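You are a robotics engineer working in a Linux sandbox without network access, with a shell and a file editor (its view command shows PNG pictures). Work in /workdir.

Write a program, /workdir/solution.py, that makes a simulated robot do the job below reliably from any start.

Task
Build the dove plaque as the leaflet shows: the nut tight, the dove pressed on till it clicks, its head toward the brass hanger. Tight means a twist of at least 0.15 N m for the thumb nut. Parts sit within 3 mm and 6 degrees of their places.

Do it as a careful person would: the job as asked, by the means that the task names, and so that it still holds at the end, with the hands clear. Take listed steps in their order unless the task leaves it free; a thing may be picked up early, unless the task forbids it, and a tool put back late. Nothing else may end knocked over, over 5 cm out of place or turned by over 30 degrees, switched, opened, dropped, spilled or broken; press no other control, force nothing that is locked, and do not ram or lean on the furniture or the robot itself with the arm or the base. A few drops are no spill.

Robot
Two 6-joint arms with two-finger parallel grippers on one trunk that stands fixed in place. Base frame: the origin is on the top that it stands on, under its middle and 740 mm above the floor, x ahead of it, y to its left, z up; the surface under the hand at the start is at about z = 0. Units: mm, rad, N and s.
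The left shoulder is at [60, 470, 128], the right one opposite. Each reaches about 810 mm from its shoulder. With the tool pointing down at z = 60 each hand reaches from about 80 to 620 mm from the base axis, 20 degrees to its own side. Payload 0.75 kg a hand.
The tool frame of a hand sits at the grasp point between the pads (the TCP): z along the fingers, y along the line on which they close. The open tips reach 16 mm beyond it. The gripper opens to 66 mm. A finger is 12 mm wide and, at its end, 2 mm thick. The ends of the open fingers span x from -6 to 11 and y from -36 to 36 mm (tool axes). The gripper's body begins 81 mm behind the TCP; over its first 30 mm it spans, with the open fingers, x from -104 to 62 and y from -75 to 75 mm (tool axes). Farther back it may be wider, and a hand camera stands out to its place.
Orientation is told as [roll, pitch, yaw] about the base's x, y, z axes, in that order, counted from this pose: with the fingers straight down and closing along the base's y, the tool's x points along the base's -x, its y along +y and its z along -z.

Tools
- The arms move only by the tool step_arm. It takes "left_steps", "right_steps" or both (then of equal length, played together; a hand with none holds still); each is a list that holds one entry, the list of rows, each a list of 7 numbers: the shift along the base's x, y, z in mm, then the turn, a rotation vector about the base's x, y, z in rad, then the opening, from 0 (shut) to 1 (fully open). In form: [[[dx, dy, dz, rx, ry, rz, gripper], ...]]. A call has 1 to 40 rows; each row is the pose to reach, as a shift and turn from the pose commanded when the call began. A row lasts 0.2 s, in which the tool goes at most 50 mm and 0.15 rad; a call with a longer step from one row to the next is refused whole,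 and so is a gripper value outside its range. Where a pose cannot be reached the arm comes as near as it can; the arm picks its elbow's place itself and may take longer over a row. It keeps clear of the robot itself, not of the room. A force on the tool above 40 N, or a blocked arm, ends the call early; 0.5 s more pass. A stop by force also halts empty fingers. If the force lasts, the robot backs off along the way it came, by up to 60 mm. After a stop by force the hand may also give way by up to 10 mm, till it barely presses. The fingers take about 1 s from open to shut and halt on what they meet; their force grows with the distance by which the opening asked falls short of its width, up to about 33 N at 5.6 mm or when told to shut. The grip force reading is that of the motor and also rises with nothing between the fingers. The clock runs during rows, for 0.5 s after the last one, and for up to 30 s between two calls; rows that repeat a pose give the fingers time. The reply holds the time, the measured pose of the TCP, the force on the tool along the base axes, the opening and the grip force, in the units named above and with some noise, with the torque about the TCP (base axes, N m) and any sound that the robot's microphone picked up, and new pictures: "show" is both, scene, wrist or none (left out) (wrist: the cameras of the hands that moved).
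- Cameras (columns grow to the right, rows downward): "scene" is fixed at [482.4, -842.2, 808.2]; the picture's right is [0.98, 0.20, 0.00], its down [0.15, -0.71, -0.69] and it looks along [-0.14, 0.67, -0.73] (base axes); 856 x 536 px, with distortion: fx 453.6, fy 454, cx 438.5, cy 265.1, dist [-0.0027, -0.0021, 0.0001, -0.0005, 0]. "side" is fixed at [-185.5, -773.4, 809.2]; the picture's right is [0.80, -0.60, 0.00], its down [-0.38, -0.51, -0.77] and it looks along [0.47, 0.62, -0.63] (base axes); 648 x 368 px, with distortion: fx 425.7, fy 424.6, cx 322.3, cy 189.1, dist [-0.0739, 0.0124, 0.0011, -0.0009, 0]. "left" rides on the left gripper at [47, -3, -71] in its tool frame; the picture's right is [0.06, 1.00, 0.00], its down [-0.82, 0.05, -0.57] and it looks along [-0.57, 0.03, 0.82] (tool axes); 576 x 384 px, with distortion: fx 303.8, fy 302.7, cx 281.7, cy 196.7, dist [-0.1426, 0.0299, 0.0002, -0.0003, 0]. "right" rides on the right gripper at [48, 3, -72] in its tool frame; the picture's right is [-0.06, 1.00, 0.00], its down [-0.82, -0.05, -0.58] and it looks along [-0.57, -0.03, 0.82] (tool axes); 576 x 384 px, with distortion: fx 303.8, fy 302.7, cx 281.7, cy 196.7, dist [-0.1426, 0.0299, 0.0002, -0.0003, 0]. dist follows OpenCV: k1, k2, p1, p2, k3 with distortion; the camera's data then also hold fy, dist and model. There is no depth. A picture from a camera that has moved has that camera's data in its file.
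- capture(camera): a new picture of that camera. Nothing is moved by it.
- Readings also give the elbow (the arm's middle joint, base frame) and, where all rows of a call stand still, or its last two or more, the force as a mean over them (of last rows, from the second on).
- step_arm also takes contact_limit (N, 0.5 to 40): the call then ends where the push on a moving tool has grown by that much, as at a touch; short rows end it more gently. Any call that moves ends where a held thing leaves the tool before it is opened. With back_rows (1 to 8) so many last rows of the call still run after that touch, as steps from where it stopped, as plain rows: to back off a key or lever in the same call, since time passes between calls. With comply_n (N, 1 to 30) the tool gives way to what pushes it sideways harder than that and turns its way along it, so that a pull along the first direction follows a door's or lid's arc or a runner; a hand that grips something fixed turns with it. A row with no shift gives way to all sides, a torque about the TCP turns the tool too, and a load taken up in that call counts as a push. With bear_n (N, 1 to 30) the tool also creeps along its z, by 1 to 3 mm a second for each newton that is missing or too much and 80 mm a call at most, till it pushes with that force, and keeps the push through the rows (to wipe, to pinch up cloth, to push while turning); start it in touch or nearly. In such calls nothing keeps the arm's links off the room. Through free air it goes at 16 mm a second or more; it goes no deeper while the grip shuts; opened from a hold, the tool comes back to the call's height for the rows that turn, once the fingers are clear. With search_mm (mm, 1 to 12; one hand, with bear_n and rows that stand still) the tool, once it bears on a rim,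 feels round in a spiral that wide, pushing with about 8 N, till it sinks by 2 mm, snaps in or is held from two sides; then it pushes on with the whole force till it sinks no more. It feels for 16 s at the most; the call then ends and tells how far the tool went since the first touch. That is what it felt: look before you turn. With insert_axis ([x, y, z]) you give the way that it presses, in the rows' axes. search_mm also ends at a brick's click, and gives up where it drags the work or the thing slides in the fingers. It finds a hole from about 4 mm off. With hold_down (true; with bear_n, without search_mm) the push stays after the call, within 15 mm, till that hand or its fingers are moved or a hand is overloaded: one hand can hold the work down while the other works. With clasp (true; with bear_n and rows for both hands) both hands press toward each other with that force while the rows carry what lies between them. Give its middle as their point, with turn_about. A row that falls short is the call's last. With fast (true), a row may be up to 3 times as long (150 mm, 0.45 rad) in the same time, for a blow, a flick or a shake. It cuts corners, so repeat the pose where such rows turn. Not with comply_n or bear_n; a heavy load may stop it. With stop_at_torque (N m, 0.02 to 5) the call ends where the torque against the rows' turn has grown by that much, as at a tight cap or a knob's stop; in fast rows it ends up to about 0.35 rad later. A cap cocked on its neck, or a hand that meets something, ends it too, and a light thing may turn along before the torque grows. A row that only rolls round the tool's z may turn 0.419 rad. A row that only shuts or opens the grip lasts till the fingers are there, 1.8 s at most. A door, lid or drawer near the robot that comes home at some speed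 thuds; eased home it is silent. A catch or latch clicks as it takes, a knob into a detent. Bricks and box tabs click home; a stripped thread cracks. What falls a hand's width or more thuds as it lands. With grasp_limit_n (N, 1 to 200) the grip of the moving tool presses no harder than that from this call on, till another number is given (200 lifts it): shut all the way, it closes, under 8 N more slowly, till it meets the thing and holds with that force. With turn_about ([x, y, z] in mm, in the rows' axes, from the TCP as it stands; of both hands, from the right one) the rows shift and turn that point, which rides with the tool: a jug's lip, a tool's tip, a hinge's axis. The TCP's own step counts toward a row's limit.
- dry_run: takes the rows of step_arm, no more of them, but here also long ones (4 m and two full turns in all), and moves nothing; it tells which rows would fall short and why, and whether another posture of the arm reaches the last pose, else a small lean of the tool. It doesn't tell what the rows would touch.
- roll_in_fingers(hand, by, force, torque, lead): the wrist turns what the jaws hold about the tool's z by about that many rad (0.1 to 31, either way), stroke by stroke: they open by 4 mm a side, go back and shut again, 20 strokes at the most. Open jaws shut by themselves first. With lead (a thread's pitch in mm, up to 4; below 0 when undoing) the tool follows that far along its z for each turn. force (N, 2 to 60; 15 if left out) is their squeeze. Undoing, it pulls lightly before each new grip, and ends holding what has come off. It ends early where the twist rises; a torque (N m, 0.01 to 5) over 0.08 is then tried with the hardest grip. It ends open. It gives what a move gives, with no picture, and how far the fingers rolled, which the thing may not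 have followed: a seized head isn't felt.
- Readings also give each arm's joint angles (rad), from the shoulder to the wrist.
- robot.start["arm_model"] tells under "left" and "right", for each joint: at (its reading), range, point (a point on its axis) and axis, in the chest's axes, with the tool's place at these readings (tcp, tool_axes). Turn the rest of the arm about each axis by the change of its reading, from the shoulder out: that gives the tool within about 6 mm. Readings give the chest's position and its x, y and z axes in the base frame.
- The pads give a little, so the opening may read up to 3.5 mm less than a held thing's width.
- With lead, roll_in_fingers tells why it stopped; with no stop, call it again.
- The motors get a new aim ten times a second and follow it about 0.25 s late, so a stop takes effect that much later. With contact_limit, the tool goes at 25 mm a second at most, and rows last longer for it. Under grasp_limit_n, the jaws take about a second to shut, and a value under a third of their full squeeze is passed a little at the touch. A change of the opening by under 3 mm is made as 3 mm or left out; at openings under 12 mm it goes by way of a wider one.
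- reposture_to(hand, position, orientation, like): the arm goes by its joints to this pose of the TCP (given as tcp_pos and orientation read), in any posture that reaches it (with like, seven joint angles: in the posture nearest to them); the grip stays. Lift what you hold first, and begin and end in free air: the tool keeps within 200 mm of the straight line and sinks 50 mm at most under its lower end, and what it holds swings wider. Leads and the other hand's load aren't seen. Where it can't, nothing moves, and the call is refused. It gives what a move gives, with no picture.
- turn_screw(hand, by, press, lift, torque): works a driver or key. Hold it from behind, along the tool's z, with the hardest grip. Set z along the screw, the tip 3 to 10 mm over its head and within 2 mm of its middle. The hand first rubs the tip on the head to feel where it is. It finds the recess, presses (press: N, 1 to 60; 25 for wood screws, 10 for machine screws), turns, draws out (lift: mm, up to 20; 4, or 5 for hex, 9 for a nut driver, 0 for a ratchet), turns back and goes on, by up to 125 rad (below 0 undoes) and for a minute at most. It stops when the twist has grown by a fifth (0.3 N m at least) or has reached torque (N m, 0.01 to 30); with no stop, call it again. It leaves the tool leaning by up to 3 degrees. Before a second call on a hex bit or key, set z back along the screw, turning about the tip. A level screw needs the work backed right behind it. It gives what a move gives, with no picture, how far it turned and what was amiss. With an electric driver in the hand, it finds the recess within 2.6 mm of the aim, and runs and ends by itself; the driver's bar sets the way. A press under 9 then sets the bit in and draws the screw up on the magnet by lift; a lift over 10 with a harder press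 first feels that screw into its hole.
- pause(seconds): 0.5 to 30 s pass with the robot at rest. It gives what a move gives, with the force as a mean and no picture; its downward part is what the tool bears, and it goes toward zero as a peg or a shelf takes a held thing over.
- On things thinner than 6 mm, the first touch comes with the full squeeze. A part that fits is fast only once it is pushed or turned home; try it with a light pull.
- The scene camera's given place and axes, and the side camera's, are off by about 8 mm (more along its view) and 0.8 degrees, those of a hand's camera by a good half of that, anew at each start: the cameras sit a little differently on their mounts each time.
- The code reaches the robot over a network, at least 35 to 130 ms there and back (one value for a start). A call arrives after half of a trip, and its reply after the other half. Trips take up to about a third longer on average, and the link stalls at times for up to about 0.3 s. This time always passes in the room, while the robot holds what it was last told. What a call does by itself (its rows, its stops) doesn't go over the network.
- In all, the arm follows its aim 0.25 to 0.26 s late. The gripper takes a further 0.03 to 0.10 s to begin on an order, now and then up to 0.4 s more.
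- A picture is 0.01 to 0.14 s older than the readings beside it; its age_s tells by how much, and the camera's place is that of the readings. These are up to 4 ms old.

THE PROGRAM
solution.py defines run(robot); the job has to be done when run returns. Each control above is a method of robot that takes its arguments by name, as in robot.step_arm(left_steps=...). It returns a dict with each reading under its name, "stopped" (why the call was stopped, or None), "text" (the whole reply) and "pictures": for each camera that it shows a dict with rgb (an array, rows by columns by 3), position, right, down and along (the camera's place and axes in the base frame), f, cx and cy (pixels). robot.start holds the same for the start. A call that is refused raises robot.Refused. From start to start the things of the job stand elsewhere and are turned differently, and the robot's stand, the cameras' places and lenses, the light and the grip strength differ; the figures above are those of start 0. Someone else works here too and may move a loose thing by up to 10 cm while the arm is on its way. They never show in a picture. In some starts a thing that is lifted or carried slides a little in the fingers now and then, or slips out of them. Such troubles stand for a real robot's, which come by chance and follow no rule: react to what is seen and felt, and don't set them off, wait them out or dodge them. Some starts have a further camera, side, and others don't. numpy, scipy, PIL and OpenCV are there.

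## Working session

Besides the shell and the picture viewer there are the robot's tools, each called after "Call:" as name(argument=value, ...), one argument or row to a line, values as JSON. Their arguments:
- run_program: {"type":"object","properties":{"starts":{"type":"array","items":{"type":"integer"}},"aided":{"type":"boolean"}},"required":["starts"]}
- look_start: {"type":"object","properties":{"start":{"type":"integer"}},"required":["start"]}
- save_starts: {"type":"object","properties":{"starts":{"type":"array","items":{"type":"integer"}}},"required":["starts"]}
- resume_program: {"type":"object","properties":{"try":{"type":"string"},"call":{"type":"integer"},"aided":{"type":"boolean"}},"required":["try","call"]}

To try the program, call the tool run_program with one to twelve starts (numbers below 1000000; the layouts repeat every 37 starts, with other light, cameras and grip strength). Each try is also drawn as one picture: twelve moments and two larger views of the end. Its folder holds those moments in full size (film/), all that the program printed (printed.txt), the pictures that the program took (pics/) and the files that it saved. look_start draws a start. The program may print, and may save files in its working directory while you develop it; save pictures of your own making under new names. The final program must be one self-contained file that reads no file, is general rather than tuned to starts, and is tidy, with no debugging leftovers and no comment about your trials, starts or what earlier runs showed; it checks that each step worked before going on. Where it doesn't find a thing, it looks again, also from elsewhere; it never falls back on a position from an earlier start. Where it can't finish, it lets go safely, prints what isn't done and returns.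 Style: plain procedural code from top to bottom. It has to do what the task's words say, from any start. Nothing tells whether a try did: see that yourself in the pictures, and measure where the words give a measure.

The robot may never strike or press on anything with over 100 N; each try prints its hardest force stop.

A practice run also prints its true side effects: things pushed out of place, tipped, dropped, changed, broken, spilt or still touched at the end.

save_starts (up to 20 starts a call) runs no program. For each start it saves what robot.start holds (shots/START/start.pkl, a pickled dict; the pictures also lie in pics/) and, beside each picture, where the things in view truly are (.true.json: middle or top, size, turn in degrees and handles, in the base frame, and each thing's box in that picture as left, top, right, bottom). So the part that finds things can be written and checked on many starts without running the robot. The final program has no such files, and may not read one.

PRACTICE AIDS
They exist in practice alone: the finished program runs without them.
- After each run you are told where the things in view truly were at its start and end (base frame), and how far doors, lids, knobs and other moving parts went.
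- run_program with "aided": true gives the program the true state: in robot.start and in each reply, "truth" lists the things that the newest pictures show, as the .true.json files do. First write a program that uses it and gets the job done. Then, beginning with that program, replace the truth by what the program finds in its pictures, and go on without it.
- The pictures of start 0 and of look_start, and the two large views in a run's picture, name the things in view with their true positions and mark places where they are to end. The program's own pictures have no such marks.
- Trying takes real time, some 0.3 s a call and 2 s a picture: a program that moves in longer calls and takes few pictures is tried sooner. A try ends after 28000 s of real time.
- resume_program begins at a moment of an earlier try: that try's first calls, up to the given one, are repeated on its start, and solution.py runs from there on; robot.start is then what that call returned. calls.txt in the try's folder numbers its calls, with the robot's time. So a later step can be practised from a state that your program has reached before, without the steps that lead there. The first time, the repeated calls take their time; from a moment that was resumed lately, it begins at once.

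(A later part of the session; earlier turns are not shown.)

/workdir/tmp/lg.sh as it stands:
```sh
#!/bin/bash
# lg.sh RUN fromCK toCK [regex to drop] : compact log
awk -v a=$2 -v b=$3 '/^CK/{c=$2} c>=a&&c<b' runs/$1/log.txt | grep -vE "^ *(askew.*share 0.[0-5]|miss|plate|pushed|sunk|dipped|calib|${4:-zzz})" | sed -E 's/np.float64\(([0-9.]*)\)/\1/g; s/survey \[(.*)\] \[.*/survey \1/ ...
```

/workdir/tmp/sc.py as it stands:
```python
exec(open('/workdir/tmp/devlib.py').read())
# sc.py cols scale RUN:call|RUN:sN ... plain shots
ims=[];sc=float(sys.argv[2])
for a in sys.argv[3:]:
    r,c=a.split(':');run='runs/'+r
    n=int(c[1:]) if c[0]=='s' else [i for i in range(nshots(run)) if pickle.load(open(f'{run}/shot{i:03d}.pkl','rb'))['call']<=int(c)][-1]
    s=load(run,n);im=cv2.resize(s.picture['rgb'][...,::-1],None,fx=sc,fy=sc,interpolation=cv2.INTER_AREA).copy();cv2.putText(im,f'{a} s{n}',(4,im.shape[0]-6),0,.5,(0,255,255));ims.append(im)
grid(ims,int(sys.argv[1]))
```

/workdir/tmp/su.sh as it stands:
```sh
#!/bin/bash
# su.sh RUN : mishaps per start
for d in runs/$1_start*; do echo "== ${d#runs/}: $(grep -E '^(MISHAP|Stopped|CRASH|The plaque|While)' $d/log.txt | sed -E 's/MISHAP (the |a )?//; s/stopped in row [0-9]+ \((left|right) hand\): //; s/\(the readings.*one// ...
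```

Call:
run_program(
  starts=[2042,2108,2133,2021,2083,2007,2114,2041,2104,2136,2094,2018],
  aided=true,
)

```text
start 2042: the program ran to its end; ended at 4370 s after 1872 calls; force stops 0; side effects: none; picture: runs/064_start2042/film.png
truly, at the start (base frame, mm): back plate middle [432.0, -114.0, 31.0], turned -87.0 degrees; long ray middle [313.0, 90.0, 6.0], turned 55.0 degrees; long ray middle [204.0, 307.0, 6.0], turned 112.0 degrees; long ray middle [310.0, 257.0, 6.0], turned -8.0 degrees; long ray middle [449.0, 57.0, 6.0], turned -111.0 degrees; long ray middle [481.0, 152.0, 6.0], turned 2.0 degrees; long ray middle [380.0, 197.0, 6.0], turned 4.0 degrees; short ray middle [223.0, -229.0, 6.0], turned -137.0 degrees; short ray middle [91.0, -235.0, 6.0], turned 23.0 degrees; short ray middle [490.0, -413.0, 6.0], turned 75.0 degrees; short ray middle [235.0, -8.0, 6.0], turned -83.0 degrees; short ray middle [335.0, -358.0, 6.0], turned 140.0 degrees; short ray middle [639.0, -387.0, 6.0], turned 78.0 degrees; clamp disc middle [370.0, -544.0, 9.0], turned 105.0 degrees; thumb nut middle [413.0, -330.0, 6.0], turned 116.0 degrees; wooden dove middle [487.0, 361.0, 9.0], turned -149.0 degrees
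truly, at the end (base frame, mm): back plate middle [237.0, 5.0, 31.0], turned -76.0 degrees; long ray middle [132.0, 23.0, 15.0], turned 164.0 degrees; long ray middle [238.0, -85.0, 15.0], turned -75.0 degrees; long ray middle [154.0, -62.0, 15.0], turned -135.0 degrees; long ray middle [300.0, -24.0, 15.0], turned -16.0 degrees; long ray middle [194.0, 84.0, 15.0], turned 104.0 degrees; long ray middle [278.0, 61.0, 15.0], turned 45.0 degrees; short ray middle [235.0, 68.0, 15.0], turned 74.0 degrees; short ray middle [285.0, 18.0, 15.0], turned 15.0 degrees; short ray middle [147.0, -18.0, 15.0], turned -165.0 degrees; short ray middle [197.0, -69.0, 15.0], turned -105.0 degrees; short ray middle [266.0, -51.0, 15.0], turned -45.0 degrees; short ray middle [166.0, 51.0, 15.0], turned 134.0 degrees; clamp disc middle [216.0, 0.0, 30.0], turned -174.0 degrees; thumb nut middle [216.0, 0.0, 44.0], turned 148.0 degrees; wooden dove middle [213.0, -1.0, 62.0], turned -76.0 degrees

start 2108: the program ran to its end; ended at 1361 s after 713 calls; force stops 0; side effects: none; picture: runs/064_start2108/film.png
truly, at the start (base frame, mm): back plate middle [387.0, -152.0, 31.0], turned -93.0 degrees; long ray middle [446.0, 121.0, 6.0], turned 12.0 degrees; long ray middle [230.0, 12.0, 6.0], turned -4.0 degrees; long ray middle [465.0, 260.0, 6.0], turned -3.0 degrees; long ray middle [481.0, 55.0, 6.0], turned -11.0 degrees; long ray middle [414.0, -19.0, 6.0], turned 174.0 degrees; long ray middle [190.0, 240.0, 6.0], turned -4.0 degrees; short ray middle [139.0, -299.0, 6.0], turned 178.0 degrees; short ray middle [220.0, -320.0, 6.0], turned -64.0 degrees; short ray middle [259.0, -478.0, 6.0], turned 60.0 degrees; short ray middle [371.0, -499.0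, 6.0], turned 16.0 degrees; short ray middle [233.0, -592.0, 6.0], turned 29.0 degrees; short ray middle [329.0, -340.0, 6.0], turned 95.0 degrees; clamp disc middle [426.0, -609.0, 9.0], turned -13.0 degrees; thumb nut middle [495.0, -350.0, 6.0], turned -60.0 degrees; wooden dove middle [398.0, 388.0, 9.0], turned -41.0 degrees
truly, at the end (base frame, mm): back plate middle [233.0, -6.0, 31.0], turned -101.0 degrees; long ray middle [227.0, 85.0, 15.0], turned 80.0 degrees; long ray middle [145.0, 56.0, 15.0], turned 139.0 degrees; long ray middle [293.0, 27.0, 15.0], turned 19.0 degrees; long ray middle [277.0, -59.0, 15.0], turned -41.0 degrees; long ray middle [128.0, -30.0, 15.0], turned -161.0 degrees; long ray middle [194.0, -87.0, 15.0], turned -101.0 degrees; short ray middle [281.0, -15.0, 15.0], turned -11.0 degrees; short ray middle [187.0, 66.0, 15.0], turned 109.0 degrees; short ray middle [164.0, -55.0, 15.0], turned -131.0 degrees; short ray middle [235.0, -69.0, 15.0], turned -70.0 degrees; short ray middle [258.0, 53.0, 15.0], turned 50.0 degrees; short ray middle [141.0, 12.0, 15.0], turned 169.0 degrees; clamp disc middle [211.0, -1.0, 30.0], turned 83.0 degrees; thumb nut middle [211.0, -2.0, 44.0], turned -31.0 degrees; wooden dove middle [209.0, -1.0, 62.0], turned -101.0 degrees

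start 2133: the program ran to its end; ended at 1895 s after 956 calls; force stops 0; side effects: none; picture: runs/064_start2133/film.png
truly, at the start (base frame, mm): back plate middle [334.0, -3.0, 31.0], turned -94.0 degrees; long ray middle [154.0, 84.0, 6.0], turned 31.0 degrees; long ray middle [243.0, 409.0, 6.0], turned 162.0 degrees; long ray middle [230.0, 187.0, 6.0], turned 170.0 degrees; long ray middle [362.0, 146.0, 6.0], turned 22.0 degrees; long ray middle [403.0, 221.0, 6.0], turned -4.0 degrees; long ray middle [275.0, 296.0, 6.0], turned 1.0 degrees; short ray middle [485.0, -413.0, 6.0], turned -56.0 degrees; short ray middle [54.0, -271.0, 6.0], turned 39.0 degrees; short ray middle [207.0, -212.0, 6.0], turned -80.0 degrees; short ray middle [392.0, -461.0, 6.0], turned 123.0 degrees; short ray middle [329.0, -299.0, 6.0], turned 145.0 degrees; short ray middle [446.0, -308.0, 6.0], turned -20.0 degrees; clamp disc middle [221.0, -511.0, 9.0], turned 177.0 degrees; thumb nut middle [77.0, -55.0, 6.0], turned 36.0 degrees; wooden dove middle [400.0, 398.0, 9.0], turned 88.0 degrees
truly, at the end (base frame, mm): back plate middle [251.0, -1.0, 31.0], turned -95.0 degrees; long ray middle [301.0, -50.0, 15.0], turned -35.0 degrees; long ray middle [150.0, -37.0, 15.0], turned -155.0 degrees; long ray middle [238.0, 87.0, 15.0], turned 84.0 degrees; long ray middle [158.0, 51.0, 15.0], turned 145.0 degrees; long ray middle [308.0, 37.0, 15.0], turned 25.0 degrees; long ray middle [221.0, -87.0, 15.0], turned -95.0 degrees; short ray middle [259.0, -65.0, 15.0], turned -65.0 degrees; short ray middle [270.0, 59.0, 15.0], turned 54.0 degrees; short ray middle [158.0, 7.0, 15.0], turned 176.0 degrees; short ray middle [188.0, -58.0, 15.0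], turned -125.0 degrees; short ray middle [199.0, 65.0, 15.0], turned 114.0 degrees; short ray middle [300.0, -6.0, 15.0], turned -5.0 degrees; clamp disc middle [228.0, 0.0, 30.0], turned -57.0 degrees; thumb nut middle [229.0, 1.0, 44.0], turned 1.0 degrees; wooden dove middle [227.0, 1.0, 62.0], turned -95.0 degrees

start 2021: the program ran to its end; ended at 1578 s after 837 calls; force stops 0; side effects: none; picture: runs/064_start2021/film.png
truly, at the start (base frame, mm): back plate middle [338.0, -24.0, 31.0], turned -103.0 degrees; long ray middle [217.0, 195.0, 6.0], turned 105.0 degrees; long ray middle [632.0, 249.0, 6.0], turned 23.0 degrees; long ray middle [246.0, 304.0, 6.0], turned -32.0 degrees; long ray middle [388.0, 147.0, 6.0], turned -33.0 degrees; long ray middle [501.0, 186.0, 6.0], turned -14.0 degrees; long ray middle [499.0, 286.0, 6.0], turned -16.0 degrees; short ray middle [134.0, 29.0, 6.0], turned -89.0 degrees; short ray middle [110.0, -101.0, 6.0], turned 142.0 degrees; short ray middle [101.0, -257.0, 6.0], turned 166.0 degrees; short ray middle [200.0, -274.0, 6.0], turned -47.0 degrees; short ray middle [396.0, -253.0, 6.0], turned -109.0 degrees; short ray middle [151.0, -366.0, 6.0], turned 173.0 degrees; clamp disc middle [365.0, -440.0, 9.0], turned 126.0 degrees; thumb nut middle [305.0, -216.0, 6.0], turned -162.0 degrees; wooden dove middle [323.0, 429.0, 9.0], turned -114.0 degrees
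truly, at the end (base frame, mm): back plate middle [236.0, -8.0, 31.0], turned -103.0 degrees; long ray middle [151.0, 56.0, 15.0], turned 137.0 degrees; long ray middle [298.0, 23.0, 15.0], turned 17.0 degrees; long ray middle [235.0, 82.0, 15.0], turned 77.0 degrees; long ray middle [279.0, -62.0, 15.0], turned -43.0 degrees; long ray middle [131.0, -29.0, 15.0], turned -162.0 degrees; long ray middle [196.0, -88.0, 15.0], turned -102.0 degrees; short ray middle [145.0, 13.0, 15.0], turned 167.0 degrees; short ray middle [264.0, 50.0, 15.0], turned 47.0 degrees; short ray middle [166.0, -55.0, 15.0], turned -133.0 degrees; short ray middle [194.0, 66.0, 15.0], turned 106.0 degrees; short ray middle [236.0, -71.0, 15.0], turned -73.0 degrees; short ray middle [284.0, -19.0, 15.0], turned -13.0 degrees; clamp disc middle [215.0, -2.0, 30.0], turned -175.0 degrees; thumb nut middle [215.0, -3.0, 44.0], turned -158.0 degrees; wooden dove middle [212.0, -2.0, 62.0], turned -103.0 degrees

start 2083: the program ran to its end; ended at 1526 s after 817 calls; force stops 0; side effects: none; picture: runs/064_start2083/film.png
truly, at the start (base frame, mm): back plate middle [212.0, 25.0, 31.0], turned 84.0 degrees; long ray middle [170.0, 192.0, 6.0], turned 14.0 degrees; long ray middle [187.0, 258.0, 6.0], turned 14.0 degrees; long ray middle [25.0, 210.0, 6.0], turned 99.0 degrees; long ray middle [389.0, 312.0, 6.0], turned 117.0 degrees; long ray middle [438.0, 109.0, 6.0], turned -115.0 degrees; long ray middle [304.0, 293.0, 6.0], turned 147.0 degrees; short ray middle [567.0, -175.0, 6.0], turned -11.0 degrees; short ray middle [204.0, -170.0, 6.0], turned 43.0 degrees; short ray middle [469.0, -193.0, 6.0], turned -125.0 degrees; short ray middle [355.0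, -159.0, 6.0], turned 20.0 degrees; short ray middle [441.0, -54.0, 6.0], turned -116.0 degrees; short ray middle [325.0, -303.0, 6.0], turned -142.0 degrees; clamp disc middle [491.0, -421.0, 9.0], turned 160.0 degrees; thumb nut middle [436.0, -314.0, 6.0], turned 110.0 degrees; wooden dove middle [277.0, 437.0, 9.0], turned -48.0 degrees
truly, at the end (base frame, mm): back plate middle [197.0, 7.0, 31.0], turned 79.0 degrees; long ray middle [236.0, 89.0, 15.0], turned 79.0 degrees; long ray middle [136.0, -25.0, 15.0], turned -161.0 degrees; long ray middle [285.0, -54.0, 15.0], turned -40.0 degrees; long ray middle [301.0, 31.0, 15.0], turned 19.0 degrees; long ray middle [153.0, 61.0, 15.0], turned 139.0 degrees; long ray middle [200.0, -82.0, 15.0], turned -103.0 degrees; short ray middle [196.0, 71.0, 15.0], turned 109.0 degrees; short ray middle [242.0, -64.0, 15.0], turned -71.0 degrees; short ray middle [149.0, 17.0, 15.0], turned 169.0 degrees; short ray middle [172.0, -50.0, 15.0], turned -131.0 degrees; short ray middle [289.0, -11.0, 15.0], turned -11.0 degrees; short ray middle [266.0, 57.0, 15.0], turned 49.0 degrees; clamp disc middle [219.0, 3.0, 30.0], turned -130.0 degrees; thumb nut middle [219.0, 3.0, 44.0], turned 133.0 degrees; wooden dove middle [221.0, 3.0, 62.0], turned 78.0 degrees

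start 2007: the program ran to its end; ended at 1386 s after 757 calls; force stops 0; side effects: none; picture: runs/064_start2007/film.png
truly, at the start (base frame, mm): back plate middle [378.0, 37.0, 31.0], turned -79.0 degrees; long ray middle [240.0, 238.0, 6.0], turned -44.0 degrees; long ray middle [80.0, 126.0, 6.0], turned -55.0 degrees; long ray middle [72.0, 323.0, 6.0], turned 23.0 degrees; long ray middle [361.0, 192.0, 6.0], turned 12.0 degrees; long ray middle [356.0, 305.0, 6.0], turned 98.0 degrees; long ray middle [451.0, 244.0, 6.0], turned -94.0 degrees; short ray middle [203.0, -314.0, 6.0], turned -34.0 degrees; short ray middle [176.0, -80.0, 6.0], turned 28.0 degrees; short ray middle [275.0, -184.0, 6.0], turned 101.0 degrees; short ray middle [181.0, 43.0, 6.0], turned 117.0 degrees; short ray middle [497.0, -216.0, 6.0], turned -97.0 degrees; short ray middle [355.0, -144.0, 6.0], turned -13.0 degrees; clamp disc middle [639.0, -305.0, 9.0], turned -129.0 degrees; thumb nut middle [340.0, -209.0, 6.0], turned 135.0 degrees; wooden dove middle [429.0, 387.0, 9.0], turned 96.0 degrees
truly, at the end (base frame, mm): back plate middle [243.0, 0.0, 31.0], turned -102.0 degrees; long ray middle [156.0, 63.0, 15.0], turned 138.0 degrees; long ray middle [204.0, -81.0, 15.0], turned -102.0 degrees; long ray middle [304.0, 31.0, 15.0], turned 18.0 degrees; long ray middle [138.0, -24.0, 15.0], turned -161.0 degrees; long ray middle [239.0, 90.0, 15.0], turned 78.0 degrees; long ray middle [287.0, -54.0, 15.0], turned -42.0 degrees; short ray middle [174.0, -49.0, 15.0], turned -132.0 degrees; short ray middle [291.0, -10.0, 15.0], turned -12.0 degrees; short ray middle [151.0, 19.0, 15.0], turned 169.0 degrees; short ray middle [269.0,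 58.0, 15.0], turned 49.0 degrees; short ray middle [199.0, 72.0, 15.0], turned 108.0 degrees; short ray middle [244.0, -64.0, 15.0], turned -71.0 degrees; clamp disc middle [221.0, 4.0, 30.0], turned -50.0 degrees; thumb nut middle [221.0, 4.0, 44.0], turned 145.0 degrees; wooden dove middle [219.0, 5.0, 62.0], turned -102.0 degrees

start 2114: the program ran to its end; ended at 1615 s after 842 calls; force stops 0; side effects: none; picture: runs/064_start2114/film.png
truly, at the start (base frame, mm): back plate middle [279.0, 46.0, 31.0], turned -124.0 degrees; long ray middle [351.0, 505.0, 6.0], turned -14.0 degrees; long ray middle [195.0, 298.0, 6.0], turned 178.0 degrees; long ray middle [304.0, 389.0, 6.0], turned -42.0 degrees; long ray middle [421.0, 161.0, 6.0], turned -33.0 degrees; long ray middle [309.0, 210.0, 6.0], turned 0.0 degrees; long ray middle [359.0, 278.0, 6.0], turned -35.0 degrees; short ray middle [95.0, 101.0, 6.0], turned -45.0 degrees; short ray middle [246.0, -108.0, 6.0], turned -12.0 degrees; short ray middle [184.0, -184.0, 6.0], turned 25.0 degrees; short ray middle [84.0, -45.0, 6.0], turned 104.0 degrees; short ray middle [43.0, -214.0, 6.0], turned -29.0 degrees; short ray middle [162.0, -255.0, 6.0], turned -24.0 degrees; clamp disc middle [-53.0, -299.0, 9.0], turned 115.0 degrees; thumb nut middle [162.0, -61.0, 6.0], turned 105.0 degrees; wooden dove middle [664.0, 364.0, 9.0], turned -81.0 degrees
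truly, at the end (base frame, mm): back plate middle [235.0, -7.0, 31.0], turned -103.0 degrees; long ray middle [232.0, 83.0, 15.0], turned 77.0 degrees; long ray middle [194.0, -88.0, 15.0], turned -103.0 degrees; long ray middle [130.0, -29.0, 15.0], turned -163.0 degrees; long ray middle [296.0, 24.0, 15.0], turned 17.0 degrees; long ray middle [149.0, 57.0, 15.0], turned 137.0 degrees; long ray middle [277.0, -62.0, 15.0], turned -43.0 degrees; short ray middle [144.0, 13.0, 15.0], turned 168.0 degrees; short ray middle [283.0, -18.0, 15.0], turned -12.0 degrees; short ray middle [235.0, -71.0, 15.0], turned -73.0 degrees; short ray middle [262.0, 50.0, 15.0], turned 48.0 degrees; short ray middle [191.0, 66.0, 15.0], turned 108.0 degrees; short ray middle [165.0, -55.0, 15.0], turned -133.0 degrees; clamp disc middle [213.0, -3.0, 30.0], turned 52.0 degrees; thumb nut middle [213.0, -2.0, 44.0], turned 112.0 degrees; wooden dove middle [211.0, -2.0, 62.0], turned -103.0 degrees

start 2041: the program ran to its end; ended at 2046 s after 1033 calls; force stops 0; side effects: none; picture: runs/064_start2041/film.png
truly, at the start (base frame, mm): back plate middle [387.0, -11.0, 31.0], turned 73.0 degrees; long ray middle [472.0, 206.0, 6.0], turned -93.0 degrees; long ray middle [272.0, 163.0, 6.0], turned 16.0 degrees; long ray middle [322.0, 366.0, 6.0], turned -166.0 degrees; long ray middle [318.0, 242.0, 6.0], turned -171.0 degrees; long ray middle [418.0, 194.0, 6.0], turned 100.0 degrees; long ray middle [549.0, 234.0, 6.0], turned 104.0 degrees; short ray middle [582.0, -349.0, 6.0], turned -87.0 degrees; short ray middle [237.0, -461.0, 6.0], turned -36.0 degrees; short ray middle [197.0, -253.0, 6.0], turned 68.0 degrees; short ray middle [332.0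, -385.0, 6.0], turned -52.0 degrees; short ray middle [396.0, -202.0, 6.0], turned 62.0 degrees; short ray middle [460.0, -299.0, 6.0], turned 14.0 degrees; clamp disc middle [567.0, -535.0, 9.0], turned -141.0 degrees; thumb nut middle [189.0, -116.0, 6.0], turned 170.0 degrees; wooden dove middle [502.0, 426.0, 9.0], turned 70.0 degrees
truly, at the end (base frame, mm): back plate middle [192.0, 3.0, 31.0], turned 87.0 degrees; long ray middle [136.0, -38.0, 15.0], turned -153.0 degrees; long ray middle [218.0, 89.0, 15.0], turned 88.0 degrees; long ray middle [211.0, -85.0, 15.0], turned -92.0 degrees; long ray middle [140.0, 49.0, 15.0], turned 148.0 degrees; long ray middle [291.0, 42.0, 15.0], turned 27.0 degrees; long ray middle [288.0, -45.0, 15.0], turned -33.0 degrees; short ray middle [176.0, -58.0, 15.0], turned -123.0 degrees; short ray middle [253.0, 62.0, 15.0], turned 58.0 degrees; short ray middle [143.0, 5.0, 15.0], turned 178.0 degrees; short ray middle [286.0, -1.0, 15.0], turned -1.0 degrees; short ray middle [181.0, 65.0, 15.0], turned 118.0 degrees; short ray middle [247.0, -61.0, 15.0], turned -63.0 degrees; clamp disc middle [214.0, 2.0, 30.0], turned -65.0 degrees; thumb nut middle [214.0, 2.0, 44.0], turned 127.0 degrees; wooden dove middle [217.0, 2.0, 62.0], turned 89.0 degrees

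start 2104: the program ran to its end; ended at 1591 s after 838 calls; force stops 0; side effects: none; picture: runs/064_start2104/film.png
truly, at the start (base frame, mm): back plate middle [392.0, -81.0, 31.0], turned -85.0 degrees; long ray middle [146.0, 13.0, 6.0], turned 152.0 degrees; long ray middle [234.0, 207.0, 6.0], turned 150.0 degrees; long ray middle [328.0, 265.0, 6.0], turned -68.0 degrees; long ray middle [429.0, 86.0, 6.0], turned -141.0 degrees; long ray middle [286.0, 78.0, 6.0], turned 4.0 degrees; long ray middle [215.0, 312.0, 6.0], turned -13.0 degrees; short ray middle [360.0, -329.0, 6.0], turned 22.0 degrees; short ray middle [304.0, -396.0, 6.0], turned 17.0 degrees; short ray middle [380.0, -241.0, 6.0], turned 2.0 degrees; short ray middle [531.0, -277.0, 6.0], turned -61.0 degrees; short ray middle [467.0, -265.0, 6.0], turned 80.0 degrees; short ray middle [337.0, -524.0, 6.0], turned -58.0 degrees; clamp disc middle [206.0, -234.0, 9.0], turned 172.0 degrees; thumb nut middle [431.0, -496.0, 6.0], turned -2.0 degrees; wooden dove middle [557.0, 364.0, 9.0], turned -159.0 degrees
truly, at the end (base frame, mm): back plate middle [238.0, -4.0, 31.0], turned -101.0 degrees; long ray middle [200.0, -86.0, 15.0], turned -101.0 degrees; long ray middle [149.0, 56.0, 15.0], turned 140.0 degrees; long ray middle [233.0, 85.0, 15.0], turned 79.0 degrees; long ray middle [282.0, -58.0, 15.0], turned -42.0 degrees; long ray middle [134.0, -29.0, 15.0], turned -160.0 degrees; long ray middle [299.0, 27.0, 15.0], turned 17.0 degrees; short ray middle [286.0, -14.0, 15.0], turned -10.0 degrees; short ray middle [169.0, -55.0, 15.0], turned -131.0 degrees; short ray middle [263.0, 54.0, 15.0], turned 49.0 degrees; short ray middle [193.0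, 67.0, 15.0], turned 109.0 degrees; short ray middle [240.0, -68.0, 15.0], turned -71.0 degrees; short ray middle [146.0, 13.0, 15.0], turned 170.0 degrees; clamp disc middle [216.0, 0.0, 30.0], turned -162.0 degrees; thumb nut middle [216.0, 0.0, 44.0], turned 45.0 degrees; wooden dove middle [214.0, 0.0, 62.0], turned -101.0 degrees

start 2136: the program ran to its end; ended at 1836 s after 939 calls; force stops 0; side effects: none; picture: runs/064_start2136/film.png
truly, at the start (base frame, mm): back plate middle [236.0, -13.0, 31.0], turned -102.0 degrees; long ray middle [48.0, 105.0, 6.0], turned -145.0 degrees; long ray middle [80.0, 329.0, 6.0], turned -26.0 degrees; long ray middle [235.0, 318.0, 6.0], turned 1.0 degrees; long ray middle [369.0, 138.0, 6.0], turned -150.0 degrees; long ray middle [401.0, 325.0, 6.0], turned -36.0 degrees; long ray middle [281.0, 254.0, 6.0], turned 177.0 degrees; short ray middle [340.0, -177.0, 6.0], turned -18.0 degrees; short ray middle [-44.0, -158.0, 6.0], turned -52.0 degrees; short ray middle [325.0, -451.0, 6.0], turned 83.0 degrees; short ray middle [252.0, -186.0, 6.0], turned 105.0 degrees; short ray middle [33.0, -346.0, 6.0], turned -11.0 degrees; short ray middle [472.0, -285.0, 6.0], turned 2.0 degrees; clamp disc middle [209.0, -371.0, 9.0], turned 97.0 degrees; thumb nut middle [160.0, -248.0, 6.0], turned -113.0 degrees; wooden dove middle [446.0, 464.0, 9.0], turned 23.0 degrees
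truly, at the end (base frame, mm): back plate middle [239.0, -17.0, 31.0], turned -101.0 degrees; long ray middle [300.0, 15.0, 15.0], turned 18.0 degrees; long ray middle [200.0, -99.0, 15.0], turned -101.0 degrees; long ray middle [235.0, 73.0, 15.0], turned 79.0 degrees; long ray middle [283.0, -70.0, 15.0], turned -41.0 degrees; long ray middle [135.0, -41.0, 15.0], turned -161.0 degrees; long ray middle [152.0, 45.0, 15.0], turned 139.0 degrees; short ray middle [288.0, -26.0, 15.0], turned -11.0 degrees; short ray middle [195.0, 55.0, 15.0], turned 108.0 degrees; short ray middle [170.0, -66.0, 15.0], turned -131.0 degrees; short ray middle [146.0, 1.0, 15.0], turned 169.0 degrees; short ray middle [264.0, 41.0, 15.0], turned 50.0 degrees; short ray middle [241.0, -80.0, 15.0], turned -71.0 degrees; clamp disc middle [217.0, -13.0, 30.0], turned 142.0 degrees; thumb nut middle [217.0, -13.0, 44.0], turned -127.0 degrees; wooden dove middle [215.0, -12.0, 62.0], turned -101.0 degrees

start 2094: the program ran to its end; ended at 1771 s after 982 calls; force stops 0; side effects: none; picture: runs/064_start2094/film.png
truly, at the start (base frame, mm): back plate middle [464.0, -108.0, 31.0], turned 180.0 degrees; long ray middle [296.0, 146.0, 6.0], turned 156.0 degrees; long ray middle [270.0, -48.0, 6.0], turned 139.0 degrees; long ray middle [362.0, 225.0, 6.0], turned -17.0 degrees; long ray middle [504.0, 66.0, 6.0], turned 169.0 degrees; long ray middle [265.0, 329.0, 6.0], turned 125.0 degrees; long ray middle [491.0, 220.0, 6.0], turned 66.0 degrees; short ray middle [532.0, -318.0, 6.0], turned 86.0 degrees; short ray middle [368.0, -454.0, 6.0], turned -145.0 degrees; short ray middle [311.0, -296.0, 6.0], turned -120.0 degrees; short ray middle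 [229.0, -338.0, 6.0], turned -146.0 degrees; short ray middle [287.0, -149.0, 6.0], turned 10.0 degrees; short ray middle [389.0, -368.0, 6.0], turned 6.0 degrees; clamp disc middle [473.0, -568.0, 9.0], turned -10.0 degrees; thumb nut middle [383.0, -310.0, 6.0], turned -28.0 degrees; wooden dove middle [477.0, 378.0, 9.0], turned -63.0 degrees
truly, at the end (base frame, mm): back plate middle [205.0, -24.0, 31.0], turned -155.0 degrees; long ray middle [267.0, -54.0, 15.0], turned -35.0 degrees; long ray middle [117.0, -40.0, 15.0], turned -155.0 degrees; long ray middle [204.0, 84.0, 15.0], turned 85.0 degrees; long ray middle [189.0, -90.0, 15.0], turned -95.0 degrees; long ray middle [275.0, 33.0, 15.0], turned 25.0 degrees; long ray middle [124.0, 47.0, 15.0], turned 145.0 degrees; short ray middle [155.0, -62.0, 15.0], turned -125.0 degrees; short ray middle [165.0, 61.0, 15.0], turned 116.0 degrees; short ray middle [226.0, -68.0, 15.0], turned -65.0 degrees; short ray middle [125.0, 3.0, 15.0], turned 175.0 degrees; short ray middle [237.0, 56.0, 15.0], turned 55.0 degrees; short ray middle [267.0, -10.0, 15.0], turned -5.0 degrees; clamp disc middle [195.0, -3.0, 30.0], turned 100.0 degrees; thumb nut middle [196.0, -4.0, 44.0], turned 6.0 degrees; wooden dove middle [195.0, -1.0, 62.0], turned -155.0 degrees

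start 2018: the program ran to its end; ended at 1683 s after 900 calls; force stops 0; side effects: none; picture: runs/064_start2018/film.png
truly, at the start (base frame, mm): back plate middle [213.0, -64.0, 31.0], turned 96.0 degrees; long ray middle [187.0, 128.0, 6.0], turned -158.0 degrees; long ray middle [103.0, 311.0, 6.0], turned 33.0 degrees; long ray middle [183.0, 200.0, 6.0], turned -8.0 degrees; long ray middle [322.0, 131.0, 6.0], turned -26.0 degrees; long ray middle [480.0, 91.0, 6.0], turned -80.0 degrees; long ray middle [400.0, 197.0, 6.0], turned -1.0 degrees; short ray middle [198.0, -258.0, 6.0], turned 91.0 degrees; short ray middle [276.0, -267.0, 6.0], turned -124.0 degrees; short ray middle [306.0, -427.0, 6.0], turned 133.0 degrees; short ray middle [357.0, -326.0, 6.0], turned -162.0 degrees; short ray middle [193.0, -359.0, 6.0], turned -96.0 degrees; short ray middle [56.0, -258.0, 6.0], turned -64.0 degrees; clamp disc middle [322.0, -567.0, 9.0], turned 49.0 degrees; thumb nut middle [185.0, -473.0, 6.0], turned 117.0 degrees; wooden dove middle [279.0, 387.0, 9.0], turned 133.0 degrees
truly, at the end (base frame, mm): back plate middle [201.0, -4.0, 31.0], turned 87.0 degrees; long ray middle [301.0, 35.0, 15.0], turned 27.0 degrees; long ray middle [145.0, -45.0, 15.0], turned -153.0 degrees; long ray middle [227.0, 82.0, 15.0], turned 88.0 degrees; long ray middle [150.0, 42.0, 15.0], turned 147.0 degrees; long ray middle [219.0, -92.0, 15.0], turned -93.0 degrees; long ray middle [296.0, -53.0, 15.0], turned -33.0 degrees; short ray middle [190.0, 58.0, 15.0], turned 118.0 degrees; short ray middle [184.0, -65.0, 15.0], turned -123.0 degrees; short ray middle [256.0, -69.0, 15.0], turned -62.0 degrees; short ray middle [152.0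, -1.0, 15.0], turned 176.0 degrees; short ray middle [262.0, 55.0, 15.0], turned 57.0 degrees; short ray middle [294.0, -9.0, 15.0], turned -2.0 degrees; clamp disc middle [224.0, -5.0, 30.0], turned 145.0 degrees; thumb nut middle [223.0, -5.0, 44.0], turned 157.0 degrees; wooden dove middle [225.0, -5.0, 62.0], turned 87.0 degrees
```

```bash
cd /workdir; tmp/su.sh 064 | cut -c1-900
```

```text
== 064_start2007: The plaque is built.;
== 064_start2018: fingers did not shut on the short@402;The plaque is built.;
== 064_start2021: The plaque is built.;
== 064_start2041: long did not go into its slot@240;long did not go into its slot@295;short cannot be put in as it is held@474;short cannot be put in as it is held@499;The plaque is built.;
== 064_start2042:  held thing left the tool@161;long otherwise@241;long otherwise@247;long is not where it was@251;short is not where it was@316;long is missing@556;long is missing@658;long is not where it was@721;long is not where it was@775;short cannot be reached@870;long is not where it was@958;long is not where it was@1027;long is not where it was@1135;long is not where it was@1189;long cannot be put in as it is held@1280;back plate is not where it was@1752;back plate is not where it was@1801;The plaque is built.;
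== 064_start2083: long notflat@280;The plaque is built.;
== 064_start2094: back plate otherwise@98;The plaque is built.;
== 064_start2104: back plate otherwise@90;long notflat@299;The plaque is built.;
== 064_start2108: The plaque is built.;
== 064_start2114: long notflat@315;The plaque is built.;
== 064_start2133: long notflat@149;long notflat@197;disc cannot be put on as it is held@676;The plaque is built.;
== 064_start2136: long notflat@121;long cannot be put in as it is held@305;long cannot be put in as it is held@334;long notflat@377;short cannot be reached@631;The plaque is built.;
```

```bash
cd /workdir; tmp/lg.sh 064_start2042 0 560 'see|held|home|fingers|gap|down|SLOT|askew.*toned 0.[0-4]' | head -60; python3 tmp/sc.py 3 0.8 064_start2042:241 064_start2042:247 064_start2042:316 064_start2042:721 064_start2042:1752 064_start2042:1801
```

```text
CK 0 0 t 0.0
survey long.94 long.93 disc.97 long.87 long.85 nut.94 shor.93 shor.93 shor.91 long.81 shor.9 shor.88 dove.84 shor.82] [587 -6.33 0. 0. 0. 0.13
CK 91 0 t 224
take long left [284 43 -0.45 -0. 0. 0.95] [0. 0. 0. 0. 0. 0.] call 91
 aside long [312 299 0. 0. 0. 1.16]
CK 103 0 t 256
take short left [230 27 -0.01 0. -0. -1.45] [0. 0. 0. 0. 0. 0.] call 103
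 aside short [204 178 0. 0. 0. 1.36]
CK 115 0 t 285
move plate right [411 -118 0. 0. 0. 0.05] [220 0. 0. 0. 0. 0.22] tilt 0.00 call 115
CK 129 0 t 311
take long left [430 146 -0.22 0. 0. 0.03] [0. 0. 0. 0. 0. 0.] call 129
 slot 3 reach 411
CK 155 1 t 360
take long left [471 104 -0.46 0. 0. -1.94] [0. 0. 0. 0. 0. 0.] call 155
 slot 5 reach 451
 [call 161 step_arm STOPPED: stopped in row 15 (left hand): the held thing left the tool; the commanded pose is now the measured one]
MISHAP the left arm was stopped: stopped in row 15 (left hand): the held thing left the tool; the commanded pose is now the measured one call 161
CK 161 1 t 378
survey long.9 long.89 disc.97 shor.94 shor.94 nut.92 shor.9 shor.89 shor.88 dove.84] [585 -6.74 0. 0. 0. 0.13
 askew long 69 0.77 n 309 tilt 0.21 toned 0.95 [356 158 14] TRUE long z 13 tilt 8 r 205
 askew long 69 0.98 n 270 tilt 0.05 toned 0.98 [308 253 5.69] TRUE long z 6.0 tilt 0 r 269
 askew long 69 0.77 n 309 tilt 0.21 toned 0.95 [356 158 14] TRUE long z 13 tilt 8 r 205
 askew long 70 0.77 n 307 tilt 0.16 toned 0.95 [356 159 13] TRUE long z 13 tilt 8 r 205
 askew short 88 0.74 n 39 tilt 1.56 toned 0.96 [205 321 9.15] TRUE long z 6.0 tilt 0 r 303
 askew long 88 0.63 n 45 tilt 1.55 toned 0.57 [208 311 19] TRUE long z 6.0 tilt 0 r 303
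CK 237 1 t 576
take long left [194 358 8.73 0. 0. -1.28] [0. 0. 0. 0. 0. 0.] call 237
 askew long 91 0.62 n 33 tilt 1.53 toned 0.91 [175 322 29] TRUE long z 6.0 tilt 0 r 303
MISHAP the long lies otherwise than was thought call 241
CK 241 1 t 591
take long left [198 278 18 0. 0. 2.05] [0. 0. 0. 0. 0. 0.] call 243
 askew long 93 0.74 n 35 tilt 1.56 toned 0.96 [195 201 22] TRUE short z 6.0 tilt 0 r 214
MISHAP the long lies otherwise than was thought call 247
CK 247 1 t 601
take long left [179 155 11 0. 0. 1.24] [0. 0. 0. 0. 0. 0.] call 247
 askew long 95 0.64 n 25 tilt 0.13 toned 0.77 [145 72 25] TRUE long z 15 tilt 0 r 87
 askew long 95 0.65 n 24 tilt 0.05 toned 0.77 [139 71 17] TRUE long z 15 tilt 0 r 87
 askew long 95 0.60 n 33 tilt 0.15 toned 0.70 [160 46 14] TRUE long z 15 tilt 0 r 87
MISHAP the long is not where it was call 251
CK 251 1 t 609
survey long.92 long.89 disc.97 shor.95 long.84 nut.94 shor.92 shor.9 shor.89 shor.88 dove.81] [586 -6.68 0. 0. 0. 0.13
 askew long 110 0.87 n 356 tilt 0.13 toned 0.95 [357 159 12] TRUE long z 13 tilt 8 r 205
 askew short 112 0.61 n 33 tilt 1.57 toned 0.69 [229 38 29] TRUE back z 31 tilt 0 r 22
 askew short 112 0.61 n 33 tilt 1.57 toned 0.69 [229 38 29] TRUE back z 31 tilt 0 r 22
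 askew long 122 0.60 n 170 tilt 0.08 toned 0.56 [210 196 6.62] TRUE short z 6.0 tilt 0 r 214
CK 311 1 t 759
take short left [241 71 18 -0. -0. -1.94] [0. 0. 0. 0. 0. 0.] call 311
MISHAP the short is not where it was call 316
CK 316 1 t 778
survey long.89 long.88 disc.96 shor.94 nut.93 shor.92 long.81 shor.9 shor.88 shor.88 dove.82] [585 -5.04 0. 0. 0. 0.13
 askew long 141 0.75 n 296 tilt 0.22 toned 0.95 [356 158 14] TRUE long z 13 tilt 8 r 205
 askew long 142 0.73 n 293 tilt 0.22 toned 0.95 [356 158 14] TRUE long z 13 tilt 8 r 205
 askew short 141 0.62 n 212 tilt 0.08 toned 0.91 [359 173 15] TRUE long z 13 tilt 8 r 205
 askew short 142 0.63 n 211 tilt 0.08 toned 0.91 [359 173 14] TRUE long z 13 tilt 8 r 205
 askew short 165 0.76 n 192 tilt 0.02 toned 0.99 [210 211 5.81] TRUE short z 6.0 tilt 0 r 214
CK 403 1 t 1025
take long left [362 207 19 0.16 0.19 -1.7] [0. 0. 0. 0. 0. 0.] call 403
 askew long 168 0.98 n 258 tilt 0.13 toned 0.95 [357 160 12] TRUE long z 13 tilt 8 r 205
 aside long [416 151 0. -0. -0. -1.6]
```

View /workdir/tmp/a.png

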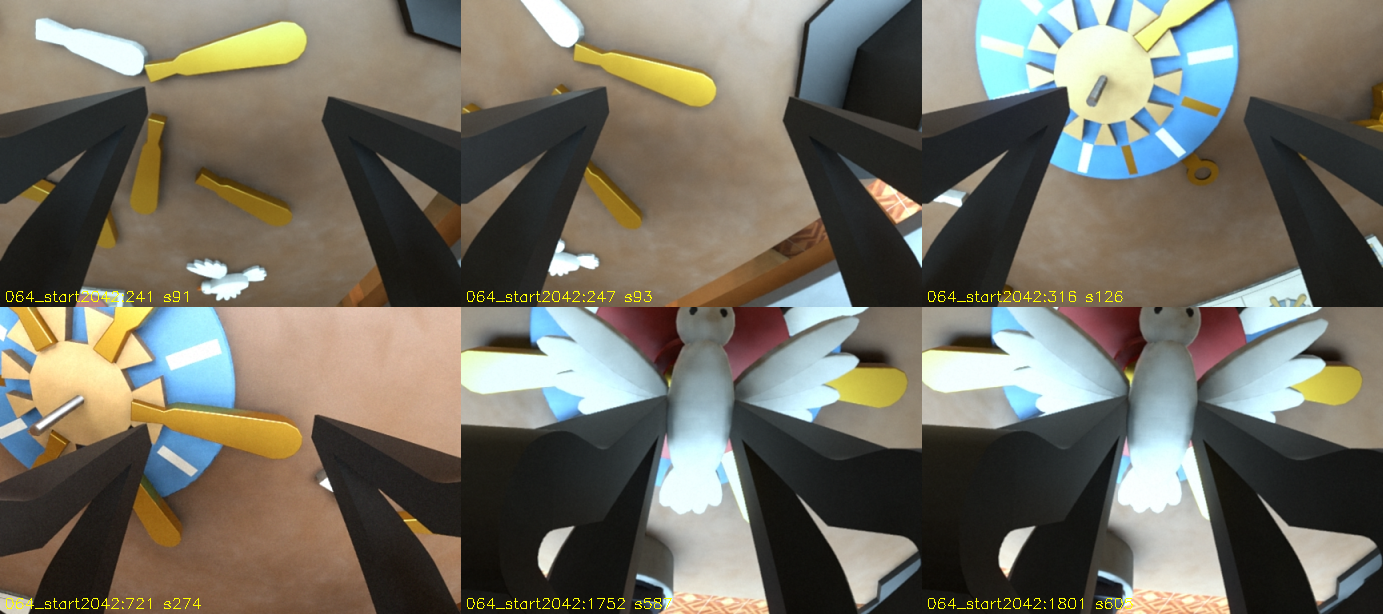

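```bash
cd /workdir && cat mk.sh && wc -l src/* && grep -n "def colour_maps" -A48 src/40_vision.py
```

```text
#!/bin/bash
# usage: mk.sh [tail files]  -> solution.py = src/* + tails ; without tails, lines ending in '# DEV' are dropped
cd /workdir
if [ $# = 0 ]; then cat src/*.py | grep -v '# DEV$' > solution.py; else cat src/*.py "$@" > solution.py; fi
python3 -m py_compile solution.py && wc -l solution.py
    93 src/10_head.py
    51 src/20_kin.py
    98 src/30_models.py
   318 src/40_vision.py
   179 src/50_arms.py
   160 src/60_room.py
   333 src/70_find.py
   271 src/80_hands.py
   265 src/85_rays.py
   232 src/90_centre.py
    97 src/95_run.py
  2097 total
70:def colour_maps(shot):
71-    """For each tone, how much each pixel looks like it (0 to 1); under FINGER, what is hidden."""
72-    if shot.maps is None:
73-        red, green, blue = np.log(cv2.GaussianBlur(shot.rgb, (0, 0), 0.7) + 6).transpose(2, 0, 1)
74-        warmth, purple = (red - blue) / 2, red + blue - 2 * green
75-        table = (abs(warmth - 0.31) < 0.19) & (abs(purple - 0.03) < 0.12) & (red > 4.0) & ~shot.fingers
76-        table &= warmth > np.median(np.append(warmth[table], 0.31)) - 0.13
77-        small = cv2.resize(np.dstack([warmth * table, purple * table, green * table, table]).astype(np.float32),
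78-                           None, fx=0.125, fy=0.125, interpolation=cv2.INTER_AREA)
79-        small = cv2.GaussianBlur(small, (0, 0), 4) + 0.02 * cv2.GaussianBlur(small, (0, 0), 16)
80-        small += 1e-3 * np.array([0.3, 0.02, 4.55, 1], np.float32)
81-        near = cv2.resize(small[..., :3] / small[..., 3:], shot.fingers.shape[::-1])
82-        cooler, purple, brighter = near[..., 0] - warmth, purple - near[..., 1], green - near[..., 2]
83-        lit = ramp(red, 3.4, 3.8)
84-        grain = cv2.GaussianBlur(abs(cv2.GaussianBlur(green, (0, 0), 1) - cv2.GaussianBlur(green, (0, 0), 2)), (0, 0), 1.5)
85-        brown = ramp(abs(cooler), 0.14, 0.08) * ramp(abs(purple), 0.14, 0.08)
86-        shot.maps = {
87-            TABLE: brown * ramp(grain, 0.016, 0.008),
88-            NOT_TABLE: 1 - brown * ramp(brighter, 0.25, 0.12),
89-            BLUE: ramp(warmth, -0.05, -0.2) * ramp(blue, 3.6, 4.0),
90-            WHITE: ramp(cooler, 0.06, 0.14) * ramp(brighter, 0.15, 0.35) * ramp(warmth, -0.15, -0.05),
91-            GOLD: ramp(purple - ramp(brighter, 0.08, 0.3) * 0.3, -0.14, -0.3) * lit * ramp(warmth, -0.1, 0.0),
92-            RED: ramp(purple, 0.25, 0.5) * lit,
93-            FINGER: np.maximum(shot.fingers, ramp(np.maximum(red, blue) - near[..., 2], -0.3, -0.55)
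94-                               * ramp(warmth, 0.25, 0.15)).astype(np.float32),
95-        }
96-    return shot.maps
97-
98-
99-# ---------------------------------------------------------------- fitting models to edges
100-
101-def render(shot, scene):
102-    """Paints a scene, a list of (model, pose), as labels, layer by layer from below.
103-
104-    Prism number n shows as 2n + 2 on its walls and 2n + 3 on its top; 0 is the table, 1 a finger.
105-    """
106-    labels = np.zeros(shot.fingers.shape, np.uint8)
107-    prisms = [(part, frame) for model, frame in scene for part in model]
108-    floors = carry(inv(scene[0][1]), [frame[:3, 3] for _, frame in prisms])[:, 2]
109-    tops = np.round(floors + [part.top for part, _ in prisms], 2)
110-    levels = np.unique(tops)
111-    for below, level in zip([-np.inf, *levels], levels):
112-        faces = []
113-        for number, (part, frame) in enumerate(prisms):
114-            if floors[number] + part.bottom < level + 0.01 and tops[number] >= level:
115-                heights = np.clip(np.array([below, level]) - floors[number], part.bottom, part.top)
116-                low, high = (pixels_of(shot, frame, np.insert(part.corners, 2, z, axis=1)) for z in heights)
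117-                if np.ptp(heights) > 0.02:
118-                    walls = np.stack([low, np.roll(low, -1, axis=0), np.roll(high, -1, axis=0), high], axis=1)
```

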